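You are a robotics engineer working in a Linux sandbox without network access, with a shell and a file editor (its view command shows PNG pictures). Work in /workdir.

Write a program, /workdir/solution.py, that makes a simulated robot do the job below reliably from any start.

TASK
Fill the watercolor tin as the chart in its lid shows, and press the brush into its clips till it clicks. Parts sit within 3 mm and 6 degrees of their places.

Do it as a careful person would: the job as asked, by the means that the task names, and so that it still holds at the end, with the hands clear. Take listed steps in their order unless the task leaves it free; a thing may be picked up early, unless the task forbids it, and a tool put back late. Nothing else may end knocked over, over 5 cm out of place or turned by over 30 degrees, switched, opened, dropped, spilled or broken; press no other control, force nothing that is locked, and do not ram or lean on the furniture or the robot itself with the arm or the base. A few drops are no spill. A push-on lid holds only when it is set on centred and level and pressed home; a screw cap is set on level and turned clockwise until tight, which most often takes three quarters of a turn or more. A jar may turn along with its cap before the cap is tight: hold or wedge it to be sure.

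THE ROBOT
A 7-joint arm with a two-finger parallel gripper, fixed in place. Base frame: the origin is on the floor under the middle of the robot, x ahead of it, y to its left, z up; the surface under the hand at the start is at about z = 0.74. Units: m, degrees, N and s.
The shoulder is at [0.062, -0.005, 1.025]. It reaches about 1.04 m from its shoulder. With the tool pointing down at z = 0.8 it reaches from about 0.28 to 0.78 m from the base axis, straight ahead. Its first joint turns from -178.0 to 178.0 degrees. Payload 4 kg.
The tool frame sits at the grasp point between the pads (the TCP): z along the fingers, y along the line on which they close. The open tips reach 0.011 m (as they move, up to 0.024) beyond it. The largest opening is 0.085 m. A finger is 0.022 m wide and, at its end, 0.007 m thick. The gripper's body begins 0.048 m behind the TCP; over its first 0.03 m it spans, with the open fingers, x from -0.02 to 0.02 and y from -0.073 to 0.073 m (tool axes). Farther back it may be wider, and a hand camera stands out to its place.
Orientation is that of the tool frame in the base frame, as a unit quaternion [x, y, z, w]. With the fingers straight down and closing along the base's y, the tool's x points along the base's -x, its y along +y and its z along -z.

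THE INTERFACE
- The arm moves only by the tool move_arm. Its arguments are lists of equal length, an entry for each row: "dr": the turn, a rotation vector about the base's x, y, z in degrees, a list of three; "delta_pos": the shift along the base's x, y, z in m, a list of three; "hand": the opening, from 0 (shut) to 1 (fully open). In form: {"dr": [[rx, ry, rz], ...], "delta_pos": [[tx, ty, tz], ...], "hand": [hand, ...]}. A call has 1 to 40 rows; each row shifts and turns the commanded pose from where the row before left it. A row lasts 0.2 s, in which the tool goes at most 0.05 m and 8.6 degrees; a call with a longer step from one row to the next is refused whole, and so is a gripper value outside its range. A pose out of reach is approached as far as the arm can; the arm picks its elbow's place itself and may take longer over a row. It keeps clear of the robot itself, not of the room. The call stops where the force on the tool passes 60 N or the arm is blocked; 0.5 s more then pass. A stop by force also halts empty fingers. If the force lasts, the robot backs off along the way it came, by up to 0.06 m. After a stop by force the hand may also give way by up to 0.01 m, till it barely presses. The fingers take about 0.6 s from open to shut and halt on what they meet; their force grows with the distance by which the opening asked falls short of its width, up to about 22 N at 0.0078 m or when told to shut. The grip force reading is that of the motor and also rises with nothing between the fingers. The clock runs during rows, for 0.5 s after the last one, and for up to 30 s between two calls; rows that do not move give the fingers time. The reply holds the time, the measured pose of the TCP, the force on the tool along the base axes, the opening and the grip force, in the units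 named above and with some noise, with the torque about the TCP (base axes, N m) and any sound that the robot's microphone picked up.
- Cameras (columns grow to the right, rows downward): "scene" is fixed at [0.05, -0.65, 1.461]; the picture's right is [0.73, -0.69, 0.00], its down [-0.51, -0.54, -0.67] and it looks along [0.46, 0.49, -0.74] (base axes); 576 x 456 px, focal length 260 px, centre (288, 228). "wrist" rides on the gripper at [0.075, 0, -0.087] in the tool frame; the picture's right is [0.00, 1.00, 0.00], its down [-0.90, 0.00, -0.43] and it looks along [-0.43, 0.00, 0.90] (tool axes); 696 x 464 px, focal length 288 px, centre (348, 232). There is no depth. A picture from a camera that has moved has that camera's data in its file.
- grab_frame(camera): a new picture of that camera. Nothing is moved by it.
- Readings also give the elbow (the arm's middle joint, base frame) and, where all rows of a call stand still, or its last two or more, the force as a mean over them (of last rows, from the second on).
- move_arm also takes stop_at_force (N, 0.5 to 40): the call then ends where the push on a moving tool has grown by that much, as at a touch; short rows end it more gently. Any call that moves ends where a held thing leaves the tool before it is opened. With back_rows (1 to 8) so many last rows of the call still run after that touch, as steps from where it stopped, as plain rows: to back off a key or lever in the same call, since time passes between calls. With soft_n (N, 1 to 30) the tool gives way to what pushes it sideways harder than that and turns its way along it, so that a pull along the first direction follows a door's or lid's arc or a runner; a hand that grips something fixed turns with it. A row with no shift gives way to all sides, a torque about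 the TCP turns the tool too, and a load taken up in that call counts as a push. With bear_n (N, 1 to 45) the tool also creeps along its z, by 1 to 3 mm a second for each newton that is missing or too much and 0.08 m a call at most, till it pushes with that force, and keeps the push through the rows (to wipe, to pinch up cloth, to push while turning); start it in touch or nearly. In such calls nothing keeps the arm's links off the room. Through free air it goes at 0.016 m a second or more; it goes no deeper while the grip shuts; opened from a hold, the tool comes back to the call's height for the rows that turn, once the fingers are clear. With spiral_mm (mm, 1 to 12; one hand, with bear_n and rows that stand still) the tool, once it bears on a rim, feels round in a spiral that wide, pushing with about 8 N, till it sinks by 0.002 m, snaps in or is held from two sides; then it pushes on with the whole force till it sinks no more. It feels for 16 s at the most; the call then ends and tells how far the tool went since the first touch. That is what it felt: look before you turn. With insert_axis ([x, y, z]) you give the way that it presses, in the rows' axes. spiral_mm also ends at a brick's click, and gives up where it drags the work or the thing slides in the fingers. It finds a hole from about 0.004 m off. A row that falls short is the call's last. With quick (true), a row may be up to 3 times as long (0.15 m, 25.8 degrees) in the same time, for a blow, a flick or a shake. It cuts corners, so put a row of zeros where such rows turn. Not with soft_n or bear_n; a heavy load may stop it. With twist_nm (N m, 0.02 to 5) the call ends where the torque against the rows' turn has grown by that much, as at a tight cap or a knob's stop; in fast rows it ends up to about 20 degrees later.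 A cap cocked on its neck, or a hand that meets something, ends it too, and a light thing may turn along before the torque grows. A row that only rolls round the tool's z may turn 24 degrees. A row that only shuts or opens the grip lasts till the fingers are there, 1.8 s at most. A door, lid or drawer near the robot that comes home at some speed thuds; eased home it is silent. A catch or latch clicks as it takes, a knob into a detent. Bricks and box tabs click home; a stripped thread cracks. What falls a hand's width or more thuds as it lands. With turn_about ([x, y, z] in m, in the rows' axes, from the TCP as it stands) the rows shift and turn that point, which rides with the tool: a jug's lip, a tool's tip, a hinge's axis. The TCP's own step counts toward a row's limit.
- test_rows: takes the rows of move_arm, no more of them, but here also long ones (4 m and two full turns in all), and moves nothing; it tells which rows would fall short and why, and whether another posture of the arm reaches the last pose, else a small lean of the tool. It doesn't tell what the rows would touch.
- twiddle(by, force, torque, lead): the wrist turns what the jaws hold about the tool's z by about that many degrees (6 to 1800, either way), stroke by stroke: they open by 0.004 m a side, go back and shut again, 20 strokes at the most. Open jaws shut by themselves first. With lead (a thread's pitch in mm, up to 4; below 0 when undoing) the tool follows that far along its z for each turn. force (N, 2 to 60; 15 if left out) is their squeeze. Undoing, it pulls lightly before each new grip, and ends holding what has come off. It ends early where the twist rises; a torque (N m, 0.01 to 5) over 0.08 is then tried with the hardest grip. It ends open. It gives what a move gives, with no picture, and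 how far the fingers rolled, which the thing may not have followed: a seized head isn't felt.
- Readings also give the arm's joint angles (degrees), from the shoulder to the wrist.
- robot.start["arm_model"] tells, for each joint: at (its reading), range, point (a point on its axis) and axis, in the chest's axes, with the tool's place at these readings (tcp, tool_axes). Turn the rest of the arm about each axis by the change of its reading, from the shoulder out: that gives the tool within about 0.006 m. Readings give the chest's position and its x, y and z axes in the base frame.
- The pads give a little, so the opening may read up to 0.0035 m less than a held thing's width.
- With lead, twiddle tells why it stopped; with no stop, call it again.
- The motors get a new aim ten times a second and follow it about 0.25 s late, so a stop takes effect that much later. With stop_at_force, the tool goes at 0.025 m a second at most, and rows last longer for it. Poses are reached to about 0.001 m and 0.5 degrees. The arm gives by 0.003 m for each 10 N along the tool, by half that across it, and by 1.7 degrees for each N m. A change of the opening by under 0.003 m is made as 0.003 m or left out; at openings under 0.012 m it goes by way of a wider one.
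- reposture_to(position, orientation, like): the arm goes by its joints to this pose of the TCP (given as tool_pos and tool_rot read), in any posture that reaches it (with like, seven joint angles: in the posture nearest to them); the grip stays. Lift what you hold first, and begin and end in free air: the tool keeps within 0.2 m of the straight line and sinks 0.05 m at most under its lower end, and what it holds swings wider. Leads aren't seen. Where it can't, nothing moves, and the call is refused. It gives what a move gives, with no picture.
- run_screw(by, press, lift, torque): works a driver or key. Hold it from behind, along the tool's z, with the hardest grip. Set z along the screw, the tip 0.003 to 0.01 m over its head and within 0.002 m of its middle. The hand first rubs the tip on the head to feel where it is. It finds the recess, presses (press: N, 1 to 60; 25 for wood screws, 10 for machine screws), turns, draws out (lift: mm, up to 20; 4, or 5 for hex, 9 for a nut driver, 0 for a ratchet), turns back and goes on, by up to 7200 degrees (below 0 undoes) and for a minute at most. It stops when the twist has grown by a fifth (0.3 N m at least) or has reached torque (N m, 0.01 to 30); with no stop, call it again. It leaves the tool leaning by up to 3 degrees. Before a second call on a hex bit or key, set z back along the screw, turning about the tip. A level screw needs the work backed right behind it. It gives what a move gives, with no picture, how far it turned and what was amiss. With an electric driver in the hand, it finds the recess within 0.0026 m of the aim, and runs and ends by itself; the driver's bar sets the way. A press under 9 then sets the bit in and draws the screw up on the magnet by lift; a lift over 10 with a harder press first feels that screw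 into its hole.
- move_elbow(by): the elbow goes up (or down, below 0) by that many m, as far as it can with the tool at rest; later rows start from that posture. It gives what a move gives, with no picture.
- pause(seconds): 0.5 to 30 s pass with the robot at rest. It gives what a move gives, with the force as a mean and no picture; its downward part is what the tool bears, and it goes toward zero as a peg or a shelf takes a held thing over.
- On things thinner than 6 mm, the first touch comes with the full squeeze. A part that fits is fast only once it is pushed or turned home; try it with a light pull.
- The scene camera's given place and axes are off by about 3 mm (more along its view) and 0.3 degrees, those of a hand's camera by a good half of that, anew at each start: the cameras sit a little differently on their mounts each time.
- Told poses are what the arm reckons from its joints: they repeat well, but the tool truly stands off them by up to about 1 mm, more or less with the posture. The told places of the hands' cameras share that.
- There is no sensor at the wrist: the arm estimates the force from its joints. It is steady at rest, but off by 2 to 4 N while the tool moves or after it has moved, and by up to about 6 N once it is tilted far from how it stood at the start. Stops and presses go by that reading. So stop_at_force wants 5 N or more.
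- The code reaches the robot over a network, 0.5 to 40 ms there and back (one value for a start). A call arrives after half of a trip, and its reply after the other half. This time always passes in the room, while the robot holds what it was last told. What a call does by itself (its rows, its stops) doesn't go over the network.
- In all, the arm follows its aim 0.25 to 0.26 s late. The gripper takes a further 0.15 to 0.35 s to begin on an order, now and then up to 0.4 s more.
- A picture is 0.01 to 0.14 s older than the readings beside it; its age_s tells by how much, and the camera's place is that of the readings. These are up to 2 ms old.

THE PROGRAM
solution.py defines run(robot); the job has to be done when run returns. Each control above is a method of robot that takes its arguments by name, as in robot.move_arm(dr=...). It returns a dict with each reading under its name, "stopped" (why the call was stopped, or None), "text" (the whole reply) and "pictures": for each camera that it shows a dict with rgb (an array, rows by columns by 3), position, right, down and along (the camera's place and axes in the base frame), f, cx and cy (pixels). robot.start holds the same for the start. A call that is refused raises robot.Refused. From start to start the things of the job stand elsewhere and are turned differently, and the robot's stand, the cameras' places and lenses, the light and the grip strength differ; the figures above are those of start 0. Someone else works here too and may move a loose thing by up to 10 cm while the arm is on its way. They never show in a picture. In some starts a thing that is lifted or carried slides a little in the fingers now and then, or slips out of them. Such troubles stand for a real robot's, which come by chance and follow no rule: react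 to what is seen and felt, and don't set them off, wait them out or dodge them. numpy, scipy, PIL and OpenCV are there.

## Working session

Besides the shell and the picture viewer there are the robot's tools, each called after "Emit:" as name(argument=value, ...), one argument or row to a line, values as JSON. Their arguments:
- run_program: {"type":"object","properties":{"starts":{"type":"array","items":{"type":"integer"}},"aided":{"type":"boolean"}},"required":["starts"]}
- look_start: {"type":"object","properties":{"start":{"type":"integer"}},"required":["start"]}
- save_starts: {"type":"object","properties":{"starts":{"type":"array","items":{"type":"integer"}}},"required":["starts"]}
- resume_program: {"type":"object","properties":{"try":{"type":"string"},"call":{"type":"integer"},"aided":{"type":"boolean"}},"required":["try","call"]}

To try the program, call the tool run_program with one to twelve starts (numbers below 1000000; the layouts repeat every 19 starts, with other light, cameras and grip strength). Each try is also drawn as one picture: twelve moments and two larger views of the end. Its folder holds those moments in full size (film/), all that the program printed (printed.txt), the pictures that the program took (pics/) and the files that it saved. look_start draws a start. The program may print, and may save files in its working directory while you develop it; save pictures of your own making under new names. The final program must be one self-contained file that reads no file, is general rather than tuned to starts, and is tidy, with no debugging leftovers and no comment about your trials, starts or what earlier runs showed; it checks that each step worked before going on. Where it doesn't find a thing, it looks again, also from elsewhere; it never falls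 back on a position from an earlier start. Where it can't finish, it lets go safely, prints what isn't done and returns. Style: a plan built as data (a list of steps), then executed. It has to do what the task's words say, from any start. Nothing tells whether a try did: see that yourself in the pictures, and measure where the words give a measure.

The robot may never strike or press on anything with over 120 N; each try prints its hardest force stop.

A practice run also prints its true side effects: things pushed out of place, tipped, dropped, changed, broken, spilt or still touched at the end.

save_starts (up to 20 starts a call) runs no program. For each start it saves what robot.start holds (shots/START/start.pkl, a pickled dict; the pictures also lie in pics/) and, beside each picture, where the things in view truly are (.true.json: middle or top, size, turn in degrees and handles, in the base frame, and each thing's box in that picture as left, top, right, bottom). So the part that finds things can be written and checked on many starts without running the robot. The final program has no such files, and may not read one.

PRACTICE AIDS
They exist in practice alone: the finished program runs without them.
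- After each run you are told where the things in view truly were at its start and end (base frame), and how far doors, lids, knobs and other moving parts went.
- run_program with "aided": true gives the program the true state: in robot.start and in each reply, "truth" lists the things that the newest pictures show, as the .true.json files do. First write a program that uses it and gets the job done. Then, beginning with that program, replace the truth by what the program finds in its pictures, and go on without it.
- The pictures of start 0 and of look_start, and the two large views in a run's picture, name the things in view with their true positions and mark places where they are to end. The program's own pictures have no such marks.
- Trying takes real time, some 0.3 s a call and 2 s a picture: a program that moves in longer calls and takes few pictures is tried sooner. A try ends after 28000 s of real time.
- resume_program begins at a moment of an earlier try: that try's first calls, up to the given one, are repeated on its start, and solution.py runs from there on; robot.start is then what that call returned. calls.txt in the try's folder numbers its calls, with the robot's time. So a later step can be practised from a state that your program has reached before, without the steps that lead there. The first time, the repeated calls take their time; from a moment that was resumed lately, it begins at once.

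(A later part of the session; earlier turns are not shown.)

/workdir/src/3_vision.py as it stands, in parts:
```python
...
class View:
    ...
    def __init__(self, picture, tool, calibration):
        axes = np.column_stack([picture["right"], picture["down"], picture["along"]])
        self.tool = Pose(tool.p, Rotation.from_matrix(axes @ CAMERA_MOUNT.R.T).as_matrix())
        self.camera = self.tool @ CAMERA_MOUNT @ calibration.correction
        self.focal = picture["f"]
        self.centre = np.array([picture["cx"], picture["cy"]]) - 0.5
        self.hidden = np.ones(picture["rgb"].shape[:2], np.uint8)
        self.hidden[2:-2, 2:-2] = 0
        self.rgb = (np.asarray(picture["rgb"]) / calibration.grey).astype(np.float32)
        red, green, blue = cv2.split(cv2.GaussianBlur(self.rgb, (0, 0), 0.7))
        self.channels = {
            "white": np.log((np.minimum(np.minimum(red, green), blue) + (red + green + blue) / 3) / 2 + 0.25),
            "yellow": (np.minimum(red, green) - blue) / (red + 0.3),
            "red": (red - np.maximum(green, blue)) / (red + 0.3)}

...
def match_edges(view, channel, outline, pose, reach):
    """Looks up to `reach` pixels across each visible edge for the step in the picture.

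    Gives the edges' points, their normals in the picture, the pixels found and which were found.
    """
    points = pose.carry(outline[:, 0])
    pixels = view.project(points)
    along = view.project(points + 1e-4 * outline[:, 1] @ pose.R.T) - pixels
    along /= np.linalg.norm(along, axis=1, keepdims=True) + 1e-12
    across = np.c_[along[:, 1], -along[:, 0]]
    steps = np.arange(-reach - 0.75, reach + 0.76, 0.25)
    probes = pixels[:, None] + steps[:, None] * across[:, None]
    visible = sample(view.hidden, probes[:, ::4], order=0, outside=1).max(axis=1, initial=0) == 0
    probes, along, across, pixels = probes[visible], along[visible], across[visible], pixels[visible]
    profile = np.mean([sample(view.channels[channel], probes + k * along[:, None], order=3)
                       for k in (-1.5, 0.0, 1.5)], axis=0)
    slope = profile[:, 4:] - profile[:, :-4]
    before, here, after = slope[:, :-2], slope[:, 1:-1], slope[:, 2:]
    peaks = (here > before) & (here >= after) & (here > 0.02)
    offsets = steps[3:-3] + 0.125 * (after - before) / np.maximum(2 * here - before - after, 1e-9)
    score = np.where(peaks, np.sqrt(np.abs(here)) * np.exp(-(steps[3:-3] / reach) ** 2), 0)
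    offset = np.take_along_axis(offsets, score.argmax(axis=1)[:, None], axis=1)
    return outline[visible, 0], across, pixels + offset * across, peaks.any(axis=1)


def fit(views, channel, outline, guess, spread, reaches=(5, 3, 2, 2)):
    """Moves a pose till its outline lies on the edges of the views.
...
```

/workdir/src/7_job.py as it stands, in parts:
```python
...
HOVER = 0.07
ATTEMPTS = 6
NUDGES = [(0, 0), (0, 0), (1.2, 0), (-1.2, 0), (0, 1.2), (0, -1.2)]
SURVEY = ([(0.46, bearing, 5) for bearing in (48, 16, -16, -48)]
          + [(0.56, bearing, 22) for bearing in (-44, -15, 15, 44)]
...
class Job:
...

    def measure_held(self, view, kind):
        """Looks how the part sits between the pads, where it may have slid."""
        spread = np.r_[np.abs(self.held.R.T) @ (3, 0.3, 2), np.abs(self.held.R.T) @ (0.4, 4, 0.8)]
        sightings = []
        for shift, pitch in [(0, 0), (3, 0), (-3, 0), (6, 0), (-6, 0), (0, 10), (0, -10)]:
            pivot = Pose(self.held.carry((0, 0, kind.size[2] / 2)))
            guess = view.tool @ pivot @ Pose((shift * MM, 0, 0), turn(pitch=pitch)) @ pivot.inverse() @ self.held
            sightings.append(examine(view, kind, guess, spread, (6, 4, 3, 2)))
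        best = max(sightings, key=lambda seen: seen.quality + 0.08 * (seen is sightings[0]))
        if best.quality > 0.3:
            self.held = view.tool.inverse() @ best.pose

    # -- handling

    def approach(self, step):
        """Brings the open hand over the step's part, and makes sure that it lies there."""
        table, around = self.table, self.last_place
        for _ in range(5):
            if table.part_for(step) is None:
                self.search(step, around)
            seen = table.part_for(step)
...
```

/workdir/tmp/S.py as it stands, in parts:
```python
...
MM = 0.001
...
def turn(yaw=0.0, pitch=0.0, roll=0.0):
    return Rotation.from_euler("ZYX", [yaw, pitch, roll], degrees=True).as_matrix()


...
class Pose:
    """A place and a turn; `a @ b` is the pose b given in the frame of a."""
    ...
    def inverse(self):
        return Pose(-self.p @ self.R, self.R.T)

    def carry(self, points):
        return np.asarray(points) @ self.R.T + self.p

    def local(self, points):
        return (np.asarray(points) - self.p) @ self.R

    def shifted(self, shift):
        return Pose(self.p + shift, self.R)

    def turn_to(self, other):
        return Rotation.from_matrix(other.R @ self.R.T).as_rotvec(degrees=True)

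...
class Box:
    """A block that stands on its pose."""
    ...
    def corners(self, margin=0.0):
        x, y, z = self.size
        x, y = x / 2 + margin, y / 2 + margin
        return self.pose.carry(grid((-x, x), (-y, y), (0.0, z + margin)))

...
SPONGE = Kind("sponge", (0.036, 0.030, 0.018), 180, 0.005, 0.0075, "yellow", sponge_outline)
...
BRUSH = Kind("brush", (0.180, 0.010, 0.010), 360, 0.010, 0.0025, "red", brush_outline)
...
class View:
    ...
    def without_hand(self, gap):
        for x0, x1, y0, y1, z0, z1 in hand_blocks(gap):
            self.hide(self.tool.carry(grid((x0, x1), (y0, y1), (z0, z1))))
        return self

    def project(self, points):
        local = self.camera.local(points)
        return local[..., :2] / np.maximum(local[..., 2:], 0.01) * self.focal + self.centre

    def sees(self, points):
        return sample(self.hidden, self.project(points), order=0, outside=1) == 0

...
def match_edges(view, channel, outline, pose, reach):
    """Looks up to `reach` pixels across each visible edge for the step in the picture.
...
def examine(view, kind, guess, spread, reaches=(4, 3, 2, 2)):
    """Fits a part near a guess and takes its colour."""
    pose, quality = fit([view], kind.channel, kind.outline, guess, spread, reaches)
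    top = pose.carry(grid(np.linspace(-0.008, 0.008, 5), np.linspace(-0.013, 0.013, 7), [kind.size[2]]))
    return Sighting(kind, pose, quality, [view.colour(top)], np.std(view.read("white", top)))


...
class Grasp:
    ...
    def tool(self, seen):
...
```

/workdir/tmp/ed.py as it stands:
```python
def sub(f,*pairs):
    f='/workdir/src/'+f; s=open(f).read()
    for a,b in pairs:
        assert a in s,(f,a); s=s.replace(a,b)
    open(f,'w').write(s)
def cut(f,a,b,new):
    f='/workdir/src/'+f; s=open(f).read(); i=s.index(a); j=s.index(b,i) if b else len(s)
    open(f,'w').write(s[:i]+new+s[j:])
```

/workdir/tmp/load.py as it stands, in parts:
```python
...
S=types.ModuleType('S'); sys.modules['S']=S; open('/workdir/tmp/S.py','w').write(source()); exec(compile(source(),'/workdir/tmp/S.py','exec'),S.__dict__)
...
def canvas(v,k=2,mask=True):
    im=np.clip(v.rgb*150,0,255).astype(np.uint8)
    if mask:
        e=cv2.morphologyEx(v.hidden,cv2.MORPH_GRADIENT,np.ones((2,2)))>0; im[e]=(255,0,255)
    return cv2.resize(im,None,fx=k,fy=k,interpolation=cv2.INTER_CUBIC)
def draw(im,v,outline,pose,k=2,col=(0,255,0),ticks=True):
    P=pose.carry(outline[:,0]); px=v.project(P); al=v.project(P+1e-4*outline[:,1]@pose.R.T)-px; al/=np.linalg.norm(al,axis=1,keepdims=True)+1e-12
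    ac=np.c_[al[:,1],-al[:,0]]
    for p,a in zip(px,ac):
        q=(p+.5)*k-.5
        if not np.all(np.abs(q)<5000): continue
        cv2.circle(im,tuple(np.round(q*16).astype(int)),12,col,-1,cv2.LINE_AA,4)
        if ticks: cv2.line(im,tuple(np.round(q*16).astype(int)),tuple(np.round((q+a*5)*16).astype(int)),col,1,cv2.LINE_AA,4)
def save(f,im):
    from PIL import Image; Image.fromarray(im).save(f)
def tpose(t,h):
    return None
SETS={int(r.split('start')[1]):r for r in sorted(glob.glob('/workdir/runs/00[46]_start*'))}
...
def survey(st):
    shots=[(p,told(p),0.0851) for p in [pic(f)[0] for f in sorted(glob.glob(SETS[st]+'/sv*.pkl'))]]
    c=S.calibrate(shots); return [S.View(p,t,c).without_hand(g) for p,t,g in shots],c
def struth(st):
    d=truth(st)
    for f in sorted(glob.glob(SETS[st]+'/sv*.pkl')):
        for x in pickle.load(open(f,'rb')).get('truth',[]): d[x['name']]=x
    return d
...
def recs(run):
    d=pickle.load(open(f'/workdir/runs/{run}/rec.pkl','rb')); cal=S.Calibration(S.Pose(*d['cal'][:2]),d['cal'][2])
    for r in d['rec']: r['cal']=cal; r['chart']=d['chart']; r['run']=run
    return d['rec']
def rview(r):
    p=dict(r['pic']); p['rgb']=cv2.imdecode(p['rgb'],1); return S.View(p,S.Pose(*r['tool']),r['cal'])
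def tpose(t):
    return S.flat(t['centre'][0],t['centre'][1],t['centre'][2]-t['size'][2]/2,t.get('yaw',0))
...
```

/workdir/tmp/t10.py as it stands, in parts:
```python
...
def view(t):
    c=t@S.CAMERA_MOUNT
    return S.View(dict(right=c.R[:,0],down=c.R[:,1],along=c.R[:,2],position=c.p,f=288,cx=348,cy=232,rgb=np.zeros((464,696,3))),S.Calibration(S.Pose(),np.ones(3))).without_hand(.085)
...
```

```bash
cd /workdir/tmp && python3 - <<'E'
from ed import *
sub('3_vision.py',('''            "yellow": (np.minimum(red, green) - blue) / (red + 0.3),
            "red": (red - np.maximum(green, blue)) / (red + 0.3)}''','''            "yellow": (np.minimum(red, green) - blue) * 0.6,
            "red": (red - np.maximum(green, blue)) * 0.6}'''),
('''        self.hidden[2:-2, 2:-2] = 0
''','''        self.hidden[2:-2, 2:-2] = 0
        self.floor = 0.0    # what lies lower than this is hidden
'''),
('''max(axis=1, initial=0) == 0
''','''max(axis=1, initial=0) == 0
    visible &= points[:, 2] > view.floor
'''))
cut('7_job.py','    def measure_held(','    # -- handling','''    def measure_held(self, view, kind):
        """Looks how the part sits between the pads; the further it seems to have slid, the better it must fit."""
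        pivot = view.tool @ Pose(self.held.carry((0, 0, kind.size[2] / 2)))
        taken = view.tool @ self.held
        spread = np.r_[np.abs(self.held.R.T) @ (2, 0.3, 2), np.abs(self.held.R.T) @ (0.4, 2, 0.8)]

        def merit(seen):
            slid = pivot.local(seen.middle) / (1.5 * MM, 1.5 * MM, 3 * MM)
            return seen.quality - min(0.01 * (slid @ slid + np.sum((taken.turn_to(seen.pose) / 3) ** 2)), 0.25)

        slides = [Pose((x * MM, 0, z * MM), turn(pitch=pitch)) for x, z, pitch in SLIDES]
        best = max((examine(view, kind, pivot @ slide @ pivot.inverse() @ taken, spread, (6, 4, 3, 2))
                    for slide in slides), key=merit)
        if best.quality > 0.3:
            self.held = view.tool.inverse() @ best.pose

''')
sub('7_job.py',('ATTEMPTS = 6\n','ATTEMPTS = 6\nSLIDES = [(x, 0, 0) for x in (0, 3, -3, 6, -6)] + [(0, 4, 0), (0, 0, 10), (0, 0, -10)]\n'))
E
python3 t16.py all '009*' '010*' | grep -v "water[^ ]* *before\| water before\|waterc before" | cut -c1-140; python3 t14.py old 009_start0 010_start19 010_start22
```

```text
009_start0 55 yellow lifti before [-1.   0.2 -0.8] after [-3.4 -0.5  4. ] rot [-0.5 -0.4 -0.3] q 0.36 tilt 0 0 gap 0.0261
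009_start0 58 small mixing before [-0.4 -0.3  0. ] after [-0.2 -0.3 -0.4] rot [-0.  -0.8 -0. ] q 0.74 tilt 0 1 gap 0.036
009_start0 61 watercolor b before [-3.  -0.  -0.4] after [-4.4  0.   1.5] rot [-0. -1.  0.] q 0.57 tilt 1 1 gap 0.0099
009_start0 64 watercolor b before [-4.3 -0.   3. ] after [0.2 0.  2.8] rot [0.  2.6 0. ] q 0.72 tilt 15 3 gap 0.0096
009_start0 67 watercolor b before [-4.6  0.   2.8] after [-5.7  0.1  3.9] rot [-0.  -1.8  0. ] q 0.62 tilt 45 2 gap 0.0096
009_start0 70 watercolor b before [-4.4 -0.   3.6] after [-0.2  0.1  3.5] rot [0.1 2.2 0. ] q 0.72 tilt 46 2 gap 0.0096
009_start0 73 watercolor b before [-4.4 -0.5  3.9] after [-0.5 -0.5  3.8] rot [-0.2  2.1  0. ] q 0.7 tilt 44 2 gap 0.0096
009_start0 76 watercolor b before [-4.3  0.3  3.6] after [-0.1  0.3  3.3] rot [0.1 2.3 0. ] q 0.7 tilt 44 2 gap 0.0096
010_start19 55 yellow lifti before [ 1.2  0.1 -0. ] after [-1.4 -0.   2.3] rot [-0.  2. -0.] q 0.37 tilt 1 2 gap 0.0256
010_start19 58 small mixing before [ 0.2  0.6 -0.3] after [ 0.7  0.6 -0.8] rot [ 0.  -1.2  0. ] q 0.78 tilt 0 1 gap 0.036
010_start19 62 watercolor b before [ 0.5  0.1 -0.1] after [0.2 0.2 2.2] rot [0.1 0.8 0. ] q 0.8 tilt 1 1 gap 0.0101
010_start21 57 yellow lifti before [-0.1  0.2 -1.5] after [-1.   0.2  1.2] rot [-0.1 -1.2  0. ] q 0.4 tilt 3 2 gap 0.0256
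010_start21 59 yellow lifti before [-1.1 -0.1  0.1] after [-2.4 -0.1  2.5] rot [-0.1  2.6  0. ] q 0.33 tilt 0 3 gap 0.0248
010_start21 97 yellow lifti before [-7.   0.2  8.6] after [-10.9   0.1  16.3] rot [-0.2  0.1 -0. ] q 0.5 tilt 21 0 gap 0.0296
010_start21 100 yellow lifti before [-0.9 -0.1 -0.8] after [-3.5 -0.   3.7] rot [-0.   0.8  0.1] q 0.36 tilt 0 1 gap 0.0256
010_start21 103 small mixing before [ 0.9 -0.3 -1.6] after [-0.2 -0.2 -0.5] rot [-0.  -1.5 -0. ] q 0.71 tilt 0 2 gap 0.0344
010_start21 106 watercolor b before [ 0.5 -0.2 -0.3] after [ 0.2 -0.2  4. ] rot [-0.2  2.9 -0. ] q 0.6 tilt 13 3 gap 0.0096
010_start22 57 yellow lifti before [-1.2 -0.1  0.4] after [-3.3 -0.2  3.7] rot [-0.1  0.1 -0. ] q 0.33 tilt 0 0 gap 0.0255
010_start22 60 small mixing before [ 0.  -0.3  0.4] after [-0.7 -0.2  0.7] rot [ 0.  -1.5  0. ] q 0.7 tilt 0 1 gap 0.0356
010_start22 63 watercolor b before [-0.5 -0.4 -1.3] after [-0.7 -0.3  3.5] rot [ 0.1  2.9 -0. ] q 0.62 tilt 14 3 gap 0.0095
010_start23 62 yellow lifti before [-0.5  0.2 -1.8] after [-3.2  0.3  3.1] rot [0.  0.9 0.1] q 0.5 tilt 0 1 gap 0.0255
010_start23 64 yellow lifti before [-1.1  0.3 -0.6] after [-3.8  0.4  2.9] rot [0.  1.3 0. ] q 0.35 tilt 0 1 gap 0.0235
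010_start23 93 yellow lifti before [ 9.2 -0.3  9.4] after [ 9.2 -0.3  9.4] rot [0. 0. 0.] q 0.0 tilt 28 0 gap 0.0319
010_start23 95 yellow lifti before [-1.1  0.4 -1.4] after [-2.6  0.4  1.7] rot [-0.1  3.1  0. ] q 0.33 tilt 0 3 gap 0.0255
010_start23 120 small mixing before [-0.5 -0.3  0.1] after [-0.5 -0.3 -0.3] rot [-0.  -1.1 -0.1] q 0.76 tilt 0 1 gap 0.0356
010_start23 124 watercolor b before [ 0.   0.6 -0.5] after [-4.6  0.6  3.9] rot [-0.1 -0.7  0. ] q 0.7 tilt 12 1 gap 0.0095
010_start23 127 watercolor b before [-3.8  0.1  3.8] after [-5.5  0.1  4.9] rot [-0.  -1.3  0. ] q 0.77 tilt 16 2 gap 0.0095
010_start23 130 watercolor b before [-3.   0.5  3.8] after [-5.   0.5  4.4] rot [-0.1 -1.6  0. ] q 0.77 tilt 19 2 gap 0.0095
010_start23 133 watercolor b before [-4.  -0.2  4.1] after [-6.9 -0.1  6.1] rot [-0.1 -1.4  0. ] q 0.77 tilt 16 1 gap 0.0095
010_start23 136 watercolor b before [-3.3  0.3  3.6] after [-5.   0.3  4.6] rot [-0.  -1.6  0. ] q 0.75 tilt 15 1 gap 0.0095
010_start23 139 watercolor b before [-3.9  0.6  3.7] after [-5.6  0.7  4.5] rot [ 0.  -1.7  0. ] q 0.77 tilt 19 2 gap 0.0095
010_start24 60 yellow lifti before [-1.  -0.4 -3.1] after [-2.6 -0.4  2.6] rot [-0.   3.1  0. ] q 0.37 tilt 0 3 gap 0.0256
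010_start24 76 yellow lifti before [-18.7  -0.1  11.7] after [-15.2  -0.4  14.2] rot [ 0.1 -0.7 -0.1] q 0.47 tilt 6 1 gap 0.0317
010_start24 79 yellow lifti before [-1.2 -0.1 -0.7] after [-2.7 -0.1  2.7] rot [ 0.1  0.7 -0. ] q 0.35 tilt 0 1 gap 0.0256
010_start24 84 small mixing before [ 0.7 -0.5  0. ] after [-0.5 -0.5  1. ] rot [-0.  -2.1 -0. ] q 0.69 tilt 0 2 gap 0.0339
010_start24 87 watercolor b before [ 0.2 -0.3 -0.8] after [ 0.2 -0.3  3.2] rot [ 0.   3.1 -0. ] q 0.68 tilt 14 3 gap 0.0096
pan 86 mean [ 0.19  0.05 -1.4   0.09  0.04 -0.98 -0.65  0.95] std [0.52 0.36 0.95 0.49 0.36 0.44 0.92 0.09] minq 0.6625
sponge 14 mean [-1.75  0.03  1.39 -3.34 -0.05  5.02  0.89  0.36] std [5.68 0.24 4.57 5.12 0.29 4.59 1.33 0.11] minq 0.0
cup 6 mean [ 0.16 -0.19 -0.24 -0.23 -0.17 -0.08 -1.36  0.73] std [0.52 0.35 0.65 0.44 0.35 0.65 0.41 0.03] minq 0.6875
brush 16 mean [-2.64  0.05  2.04 -2.69  0.08  3.76  0.47  0.7 ] std [1.95 0.32 2.04 2.69 0.32 1.05 1.94 0.07] minq 0.5666666666666667
(12, 7) MISS yellow lifting sponge [555. 267.] 0.33
(7, 2) BAD pan red watercolor pan [-2.  6.] 0 0.88 0.04 [1.5  0.37 0.13]
('010_start22', 53) MISS yellow lifting sponge [173. 115.] 0.17
366
```

```bash
cd /workdir/tmp && cat > t19.py <<'E'
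from load import *
def resid(v,k,P,o=None,reach=5):
    o=k.outline(v,P) if o is None else o
    pts,ac,px,f=S.match_edges(v,k.channel,o,P,reach); w=P.carry(pts)
    m=((px-v.project(w))*ac).sum(1); d=v.camera.local(w)[:,2]/v.focal*1000
    return pts,np.where(f,m,np.nan),d
for run,n in [('010_start23',124),('010_start19',62),('010_start22',63),('010_start21',106),('010_start24',87)]:
    r=[r for r in recs(run) if r['n']==n and r['tag']=='held'][0]; k=S.BRUSH; v=rview(r); P=v.tool@S.Pose(*r['held'])
    pts,m,d=resid(v,k,P); print(run,np.round(m,1))
print()
ims=[]
for run,n in [('009_start0',55),('010_start21',100),('010_start23',64),('010_start24',60),('010_start19',55),('010_start22',57)]:
    r=[r for r in recs(run) if r['n']==n and r['tag']=='held'][0]; k=S.SPONGE; v=rview(r); P=v.tool@S.Pose(*r['held'])
    P=P.shifted(np.array(r['truth'][r['name']]['centre'])-P.carry((0,0,.009)))
    pts,m,d=resid(v,k,P,reach=7); print(run,np.round(m,1))
    im=canvas(v,3,False); draw(im,v,k.outline(v,P),P,3,(255,0,0),False); x,y=(v.project(P.carry((0,0,.009)))*3).astype(int); ims.append(im[y-200:y+200,x-200:x+200])
save('o.png',np.vstack([np.hstack(ims[:3]),np.hstack(ims[3:])]))
E
python3 t19.py
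```

```text
010_start23 [ 0.4  0.6  0.8  0.8  0.1  0.6  0.8  0.8  0.9  0.9  1.1  nan  nan  nan  0.8  1.   0.8  0.6  0.9  1.   1.   0.9  0.9  1.1  1.2  1.5  nan  nan  nan  1.5  1.3  1.   1.   1.1  1.3  1.6  1.5  1.6  1.8
  1.9 -2.1 -2.2 -2.3 -2.4 -2.4 -2.3  0.7  0.2 -0.1 -0.2 -0.1 -0.   0.3  0.6 -1.  -0.2  0.   0.  -0.3 -0.7]
010_start19 [ 0.5  0.6  0.6  0.7  0.7  0.7  0.9  0.6  0.9  1.6  nan  nan  nan  1.8  0.5  0.5  0.6  0.7  0.7 -0.7  0.8  0.9  0.8  0.7  0.7  0.8  2.1  nan  nan  nan  1.8  1.2  1.2  1.   0.8  0.9  0.9  0.8  0.7
  0.5  nan  nan  nan  nan  nan  nan -0.3 -0.   0.1  0.1  0.1  0.1 -0.1 -0.5  nan  0.4  0.5  0.5  0.5  0.4]
010_start22 [ 1.5  1.6  1.7  1.7  1.5  1.4  1.3  1.2  0.7  0.5  nan  nan  nan  2.   1.1  1.   1.1  1.1  1.   0.3  1.4  1.5  1.1  1.2  1.4  1.6  nan  nan  nan  nan  1.7  0.8  0.5  1.2  1.3  1.4  1.1  1.1  1.
  0.9 -1.  -1.  -1.  -0.9 -0.8 -0.7 -0.2 -0.1 -0.2 -0.2 -0.2 -0.2 -0.5 -0.6  nan -0.1  0.2  0.1 -0.  -0.2]
010_start21 [ 0.9  0.9  0.6  0.8  0.9  1.   1.1  0.9  1.3  1.1  nan  nan  nan  2.4  1.1  1.1  1.   0.9  1.   1.   1.1  1.2  1.2  1.2  1.1  1.2  2.7  nan  nan  nan  1.9  1.5  1.4  1.5  1.5  1.5  1.5  1.3  1.1
  1.2 -1.5 -1.6 -1.7 -1.7 -1.7 -1.6  0.7  0.9  1.   1.1  1.1  0.9  0.6  0.4  nan -0.9 -1.  -1.  -0.8 -0.6]
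010_start24 [ 1.3  1.1  1.2  1.3  1.3  1.3  1.2  1.5  1.9  1.6  nan  nan  nan  nan  0.8  0.7  0.6  0.8  0.7  0.9  0.1  1.2  0.9  0.8  0.9  1.1  nan  nan  nan  nan  0.9  0.5  0.6  0.9  0.8  0.8  0.9  1.   0.8
  0.6 -1.6 -1.7 -1.7 -1.7 -1.6 -1.5 -0.2  0.1  0.3  0.4  0.4  0.2  0.1 -0.1 -0.  -0.3 -0.3 -0.2 -0.3 -0.2]

009_start0 [ 6.9  6.2  6.4  nan  nan  nan  nan -1.7  7.   nan  6.1  6.2  1.4  1.1  0.  -0.   0.   0.   0.2  0.2  0.1 -0.   0.6  1.2  5.1  4.7  5.   5.1  5.2 -1.   7.1  5.6  5.5  4.8  5.   5.4  5.7  5.5  5.3
  5.2  5.4  nan  5.4  3.1  2.9  2.8  2.5  2.4  2.5  2.5  2.8  2.8  3.2  5.4  nan  6.4  6.3  6.4  nan  nan]
010_start21 [ 6.1  5.1  5.   5.5  6.8  nan  nan  nan  nan  6.   5.5  5.5  0.7 -0.2 -0.6 -0.3 -0.1  0.2 -0.2 -0.1 -0.1 -0.2 -0.1  nan  6.2  6.6  7.1  nan  nan  nan  6.8  nan  nan  6.8  6.5  nan  nan  nan  6.8
  6.9  nan  5.7  3.9  3.4  3.3  3.1  3.2  3.3  3.5  3.6  3.5  3.7  nan  6.8  6.4  6.1  6.1  6.4]
010_start23 [ nan  nan  nan  nan  nan  nan  4.6  3.5  2.4  1.3  0.4 -0.   nan -0.3 -1.4 -1.7 -1.6 -1.5 -1.6 -1.6 -1.6 -1.6 -1.1  nan  nan  nan  nan  nan  nan  nan  nan  nan  nan  nan  nan  nan  nan  nan  nan
  nan  nan  nan  5.4  4.8  4.6  4.4  4.7  4.8  4.9  4.6  4.9  5.9  nan  nan  nan  nan  nan  nan]
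010_start24 [5.3 5.  4.9 5.4 nan nan nan 5.9 5.2 4.7 4.5 4.7 0.8 0.4 0.4 0.5 0.6 0.5 0.6 0.6 0.6 0.4 0.6 0.8 6.9 nan nan nan nan nan 7.1 nan nan 7.  nan nan nan nan 7.  6.9 nan 5.5 3.7 3.  2.9 2.6 2.8 2.9 2.9
 3.3 3.1 3.5 5.5 6.2 5.2 5.1 5.  5.2]
010_start19 [ 6.5  6.3  6.4  nan  nan  nan  0.  -1.6 -2.8  6.6  6.   6.3  5.5  2.1  1.7  1.6  1.6  1.5  1.5  1.6  1.6  1.6  2.   5.3  5.8  5.5  6.1  6.6  nan  nan  nan  6.2  6.1  5.7  5.6  5.7  5.9  5.3  5.2
  5.3  5.7  4.2  1.2  0.8  0.7  0.5  0.5  0.5  0.6  0.8  1.   1.4  nan  6.3  5.9  6.   nan  6.8]
010_start22 [ 7.1  6.2  6.3  7.   nan  nan  nan  6.6  6.7  nan  6.2  6.7  4.6  0.4 -0.1 -0.1  0.  -0.1  0.1 -0.1  0.   0.   0.5  4.5  7.1  6.5  nan  nan  nan  nan  nan  nan  nan  6.1  6.2  6.9  nan  nan  nan
  6.8  7.   nan  nan  3.9  3.2  3.2  2.9  2.7  2.7  2.7  3.   3.1  3.5  nan  nan  nan  6.9  7.1  nan  nan]
```

View /workdir/tmp/o.png

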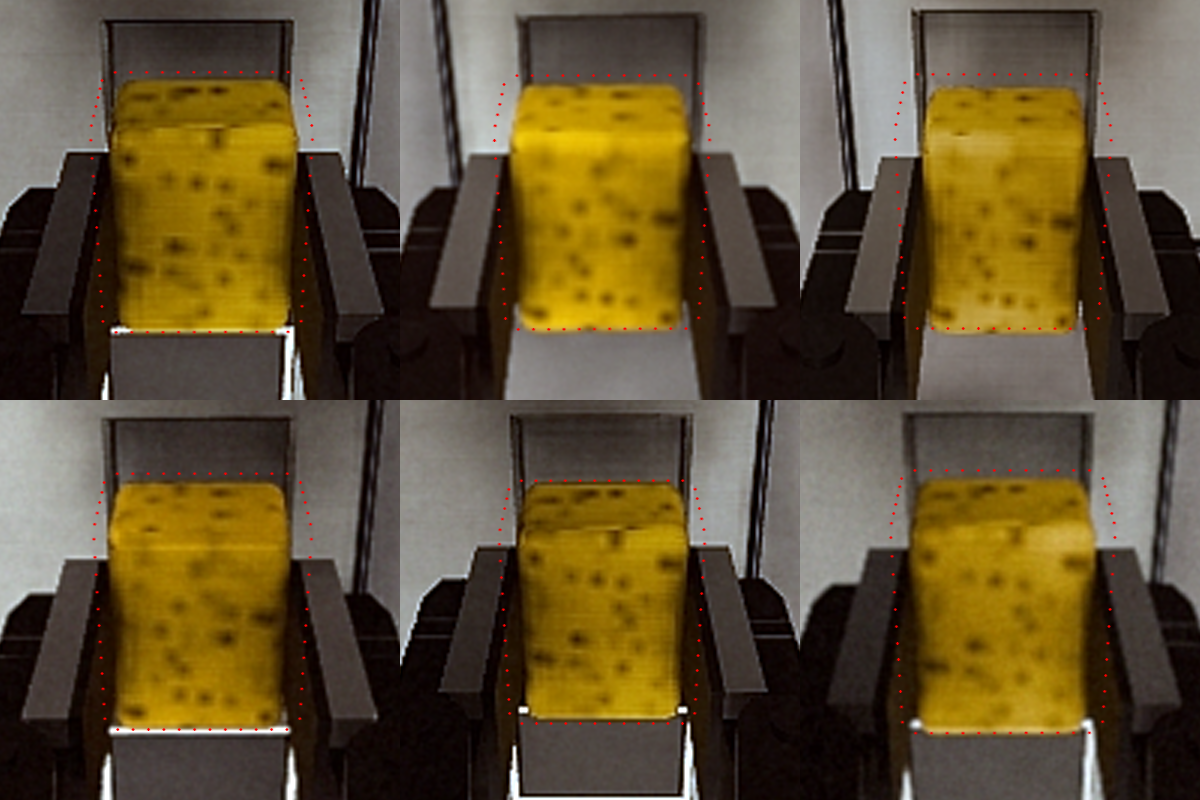

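```bash
cd /workdir/tmp && cat > t20.py <<'E'
from load import *
import sys
def resid(v,k,P,o=None,reach=4):
    o=k.outline(v,P) if o is None else o
    pts,ac,px,f=S.match_edges(v,k.channel,o,P,reach); w=P.carry(pts)
    m=((px-v.project(w))*ac).sum(1); d=v.camera.local(w)[:,2]/v.focal*1000
    return pts,np.where(f,m,np.nan),d
def views():
    for st in SETS:
        vs,c=survey(st); T=struth(st)
        for i,v in enumerate(vs): yield (st,i),v,T
    for run in ['009_start0']+[f'010_start{s}' for s in (19,21,22,23,24)]:
        for r in recs(run):
            if r['tag']=='observe' and r['truth']: yield (run,r['n']),rview(r).without_hand(r['gap']),r['truth']
for tag,v,T in views():
    t=T.get('yellow lifting sponge')
    if t and t['centre'][2]==.749:
        P=tpose(t)
        if v.sees(S.Box(P,S.SPONGE.size).corners(.004)).all() and np.linalg.norm(v.camera.p-P.p)<.42:
            s=S.examine(v,S.SPONGE,P,(3,3,.01,.01,.01,8)); e=s.pose.p-P.p; u=(v.camera.p-P.p)*[1,1,0]; u/=np.linalg.norm(u)
            pts,m,d=resid(v,S.SPONGE,s.pose); top=pts[:,2]>.0165; bot=pts[:,2]<.0015
            print(tag,'d',round(np.linalg.norm(v.camera.p-P.p),2),'toward cam',round(e@u*1000,1),'top',np.nanmedian(m[top]*d[top]).round(2),'bot',np.nanmedian(m[bot]*d[bot]).round(2),'q',round(s.quality,2))
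    t=T.get('watercolor brush')
    if t and t['centre'][2]==.754:
        P=tpose(t)
        if v.sees(S.Box(P,S.BRUSH.size).corners(.004)).mean()>.4 and np.linalg.norm(v.camera.p-P.p)<.42:
            s=S.examine(v,S.BRUSH,P,(3,3,.01,.01,.01,8)); e=P.local(s.pose.p)*1000
            pts,m,d=resid(v,S.BRUSH,s.pose); x=pts[:,0]; m=m*d
            g=[(x>-.085)&(x<.050),x<-.089,abs(x-.0502)<1e-4,x>.06]
            print('   B',tag,'d',round(np.linalg.norm(v.camera.p-P.p),2),np.round(e[:2],1),[float(np.nanmean(m[k]).round(2)) for k in g],round(s.quality,2))
E
python3 -W ignore t20.py | sort -k1,1 -s | cut -c1-120
```

```text
   B (0, 4) d 0.39 [-1.4  0.4] [0.86, 0.13, 0.08, -0.07] 0.83
   B (0, 5) d 0.41 [ 0.2 -0.5] [0.36, -0.71, -0.14, 0.22] 1.0
   B (1, 4) d 0.4 [1.3 1.6] [0.73, -0.17, 0.04, 0.33] 0.85
   B (1, 5) d 0.41 [2.4 0.8] [0.56, -0.49, -0.32, 0.05] 0.95
   B (12, 4) d 0.39 [-1.8  0.4] [0.91, -0.05, 0.02, 0.05] 0.72
   B (12, 5) d 0.36 [-1.6 -1.2] [0.49, 0.19, 0.14, -0.05] 1.0
   B (16, 4) d 0.42 [-0.3 -0.7] [0.8, -0.01, 0.01, 0.01] 0.75
   B (16, 5) d 0.34 [ 0.1 -0.6] [0.44, -0.03, -0.01, 0.03] 1.0
   B (2, 5) d 0.34 [0.1 2.3] [0.54, -0.07, 0.21, 0.47] 1.0
   B (4, 5) d 0.36 [-1.9  0.1] [0.54, 0.06, 0.15, 0.09] 0.92
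   B (4, 6) d 0.4 [-0.1  0.7] [0.81, 0.03, 0.13, 0.16] 0.93
   B (7, 5) d 0.35 [-2.5 -1.6] [0.45, 0.49, 0.11, -0.34] 1.0
   B (9, 5) d 0.34 [-0.6 -0.5] [0.45, 0.12, 0.03, -0.1] 0.97
   B ('009_start0', 20) d 0.27 [ 0.6 -1.2] [0.17, -0.4, -0.26, -0.01] 0.73
   B ('009_start0', 22) d 0.23 [0.3 0.4] [0.37, -0.78, nan, nan] 0.68
   B ('009_start0', 36) d 0.2 [0.2 0.5] [0.37, nan, -0.03, -0.13] 0.68
   B ('009_start0', 48) d 0.21 [0.1 0.9] [0.48, 0.0, nan, nan] 0.62
   B ('009_start0', 60) d 0.2 [-0.3 -0.3] [0.38, -1.27, -0.13, -0.09] 0.78
   B ('010_start19', 20) d 0.28 [-0.  -0.8] [0.03, -0.13, -0.22, -0.13] 0.7
   B ('010_start19', 22) d 0.24 [-0.4  0.5] [0.4, -0.06, -0.29, nan] 0.63
   B ('010_start19', 32) d 0.35 [-0.8  0.3] [-0.06, -0.0, nan, nan] 0.0
   B ('010_start19', 33) d 0.24 [-0.1  0.3] [0.55, -0.0, nan, nan] 0.6
   B ('010_start19', 36) d 0.21 [-0.2  0.6] [0.38, nan, -0.04, -0.14] 0.72
   B ('010_start19', 48) d 0.22 [0.1 0.7] [0.6, 0.0, nan, nan] 0.59
   B ('010_start19', 60) d 0.21 [-0.6 -0.5] [0.43, -1.22, -0.09, -0.01] 0.82
   B ('010_start19', 61) d 0.21 [-0.4 -0.7] [0.42, -1.05, -0.05, 0.03] 0.82
   B ('010_start21', 16) d 0.19 [-0.5  1.2] [0.4, nan, 0.03, 0.04] 0.84
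   B ('010_start21', 33) d 0.24 [-0.1  0.8] [0.92, -0.58, -0.01, 0.07] 0.6
   B ('010_start21', 67) d 0.32 [1.8 0.4] [1.59, 0.01, nan, nan] 0.0
   B ('010_start21', 71) d 0.32 [ 2.  -1.1] [1.37, 0.03, nan, nan] 0.53
   B ('010_start21', 81) d 0.32 [2.2 1.9] [0.27, 0.03, nan, nan] 0.0
   B ('010_start21', 85) d 0.32 [1.9 1.6] [0.27, 0.05, nan, nan] 0.0
   B ('010_start21', 91) d 0.37 [1.5 1.4] [0.81, -0.26, -0.23, -0.11] 0.65
   B ('010_start21', 98) d 0.4 [0.2 2. ] [0.54, 0.0, nan, nan] 0.62
   B ('010_start21', 99) d 0.4 [-0.4  1.7] [0.39, -0.01, nan, nan] 0.63
   B ('010_start21', 102) d 0.25 [0.9 0.3] [-0.09, -0.33, -0.13, 0.11] 0.73
   B ('010_start21', 105) d 0.2 [ 0.5 -0.2] [0.62, -0.74, 0.03, 0.13] 0.63
   B ('010_start22', 14) d 0.2 [0.  0.3] [0.57, 0.01, nan, nan] 0.62
   B ('010_start22', 20) d 0.2 [0.1 0.1] [0.6, -0.54, -0.09, nan] 0.56
   B ('010_start22', 35) d 0.21 [ 0.1 -0.3] [0.11, 0.0, nan, nan] 0.6
   B ('010_start22', 62) d 0.2 [-0.4 -0.6] [0.72, -0.81, 0.03, 0.19] 0.58
   B ('010_start23', 14) d 0.19 [0.5 1.7] [0.48, 0.01, nan, nan] 0.59
   B ('010_start23', 15) d 0.31 [0.9 1. ] [0.55, -0.43, -0.04, 0.19] 0.93
   B ('010_start23', 16) d 0.2 [0.5 1.5] [0.5, 0.0, nan, nan] 0.65
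   B ('010_start23', 17) d 0.31 [0.9 0.8] [0.55, -0.37, -0.05, 0.14] 0.93
   B ('010_start23', 20) d 0.24 [0.8 1.7] [0.57, -0.96, -0.12, 0.25] 0.68
   B ('010_start23', 40) d 0.34 [-1.1  0.3] [0.55, nan, 0.02, 0.06] 0.68
   B ('010_start23', 55) d 0.27 [-0.5  2.3] [0.81, nan, -0.02, -0.04] 0.65
   B ('010_start23', 71) d 0.34 [-0.4  0. ] [nan, nan, nan, -0.02] 0.0
   B ('010_start23', 75) d 0.34 [-0.1  1.1] [0.1, nan, 0.08, 0.11] 1.0
   B ('010_start23', 77) d 0.34 [0.6 1.2] [1.26, -0.34, -0.06, 0.09] 0.67
   B ('010_start23', 80) d 0.33 [0.1 1. ] [0.03, nan, 0.06, 0.09] 1.0
   B ('010_start23', 84) d 0.34 [-0.1  1.4] [0.08, nan, 0.13, 0.17] 1.0
   B ('010_start23', 90) d 0.34 [-0.   0.1] [nan, nan, nan, -0.02] 0.0
   B ('010_start23', 92) d 0.35 [0.5 0.9] [1.2, -0.25, -0.05, 0.08] 0.65
   B ('010_start23', 105) d 0.34 [-0.1  0.1] [3.04, nan, -0.08, -0.03] 0.0
   B ('010_start23', 111) d 0.37 [-0.   0.7] [0.49, -0.17, -0.11, 0.03] 1.0
   B ('010_start23', 112) d 0.41 [0.6 1.7] [0.74, -0.09, -0.05, 0.06] 0.82
   B ('010_start23', 116) d 0.34 [0.6 0.4] [0.4, -0.09, 0.01, 0.11] 1.0
   B ('010_start23', 117) d 0.41 [-0.  -0.4] [0.54, -0.03, -0.12, -0.12] 1.0
   B ('010_start23', 123) d 0.2 [-0.2  0.1] [0.54, -0.24, -0.23, 0.34] 0.75
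   B ('010_start24', 14) d 0.19 [-0.2 -0. ] [0.42, nan, 0.01, -0.01] 0.71
   B ('010_start24', 24) d 0.26 [-0.3 -0.1] [0.9, nan, 0.01, 0.03] 0.67
   B ('010_start24', 33) d 0.31 [1.3 0.7] [0.73, -0.05, -0.04, -0.01] 0.6
   B ('010_start24', 36) d 0.3 [0.9 0. ] [0.56, 0.0, nan, nan] 0.0
   B ('010_start24', 53) d 0.22 [ 0.7 -0.8] [-0.09, 0.0, nan, nan] 0.58
   B ('010_start24', 86) d 0.2 [ 0.3 -0.8] [0.59, -0.66, -0.08, 0.0] 0.73
('009_start0', 17) d 0.24 toward cam -1.7 top 0.69 bot 0.22 q 0.66
('009_start0', 26) d 0.28 toward cam -0.9 top -0.27 bot 0.17 q 0.98
('009_start0', 54) d 0.2 toward cam 0.2 top 0.1 bot 0.4 q 0.87
('010_start19', 17) d 0.25 toward cam -2.4 top 0.75 bot 0.15 q 0.73
('010_start19', 45) d 0.27 toward cam -2.5 top 0.88 bot 0.37 q 0.46
('010_start19', 54) d 0.21 toward cam 0.5 top 0.02 bot 0.4 q 0.87
('010_start21', 47) d 0.24 toward cam -0.2 top 0.72 bot 0.57 q 0.51
('010_start21', 56) d 0.21 toward cam -0.8 top -0.02 bot 0.27 q 0.94
('010_start21', 58) d 0.21 toward cam -1.1 top 0.04 bot 0.16 q 0.71
('010_start21', 98) d 0.21 toward cam -0.5 top 0.78 bot 0.11 q 0.72
('010_start21', 99) d 0.21 toward cam -0.3 top 0.17 bot 0.18 q 0.69
('010_start22', 53) d 0.22 toward cam -1.5 top 1.15 bot 0.29 q 0.5
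('010_start22', 56) d 0.2 toward cam -1.0 top -0.04 bot 0.15 q 0.73
('010_start23', 61) d 0.22 toward cam 0.5 top -0.12 bot 0.37 q 0.81
('010_start23', 63) d 0.21 toward cam -0.2 top -0.1 bot 0.22 q 0.9
('010_start23', 94) d 0.21 toward cam -0.8 top -0.05 bot 0.28 q 0.88
('010_start24', 17) d 0.21 toward cam -0.6 top 0.33 bot 0.86 q 0.58
('010_start24', 18) d 0.28 toward cam -0.1 top 0.3 bot 0.89 q 0.6
('010_start24', 19) d 0.21 toward cam -0.5 top 0.25 bot 0.91 q 0.58
('010_start24', 20) d 0.28 toward cam -0.3 top 0.33 bot 0.77 q 0.64
('010_start24', 21) d 0.21 toward cam -0.4 top 0.24 bot 0.79 q 0.56
('010_start24', 59) d 0.2 toward cam -1.1 top 0.11 bot 0.16 q 0.67
('010_start24', 77) d 0.2 toward cam -0.5 top 0.25 bot 0.12 q 0.71
('010_start24', 78) d 0.2 toward cam -0.4 top 0.27 bot 0.17 q 0.69
(0, 0) d 0.38 toward cam -0.1 top 0.3 bot 0.67 q 0.93
(0, 1) d 0.34 toward cam -1.4 top -0.34 bot 0.11 q 0.98
(1, 6) d 0.36 toward cam -0.9 top 0.28 bot 0.26 q 0.78
(12, 6) d 0.34 toward cam -0.8 top 0.28 bot 0.6 q 0.89
(12, 7) d 0.41 toward cam 0.7 top 0.49 bot 1.35 q 0.62
(16, 6) d 0.36 toward cam 0.3 top 0.11 bot 0.1 q 1.0
(2, 7) d 0.39 toward cam -1.7 top 0.38 bot 1.33 q 0.66
(7, 6) d 0.38 toward cam -2.1 top 0.32 bot 0.6 q 0.87
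(7, 7) d 0.37 toward cam 1.6 top 0.34 bot 0.34 q 0.95
```

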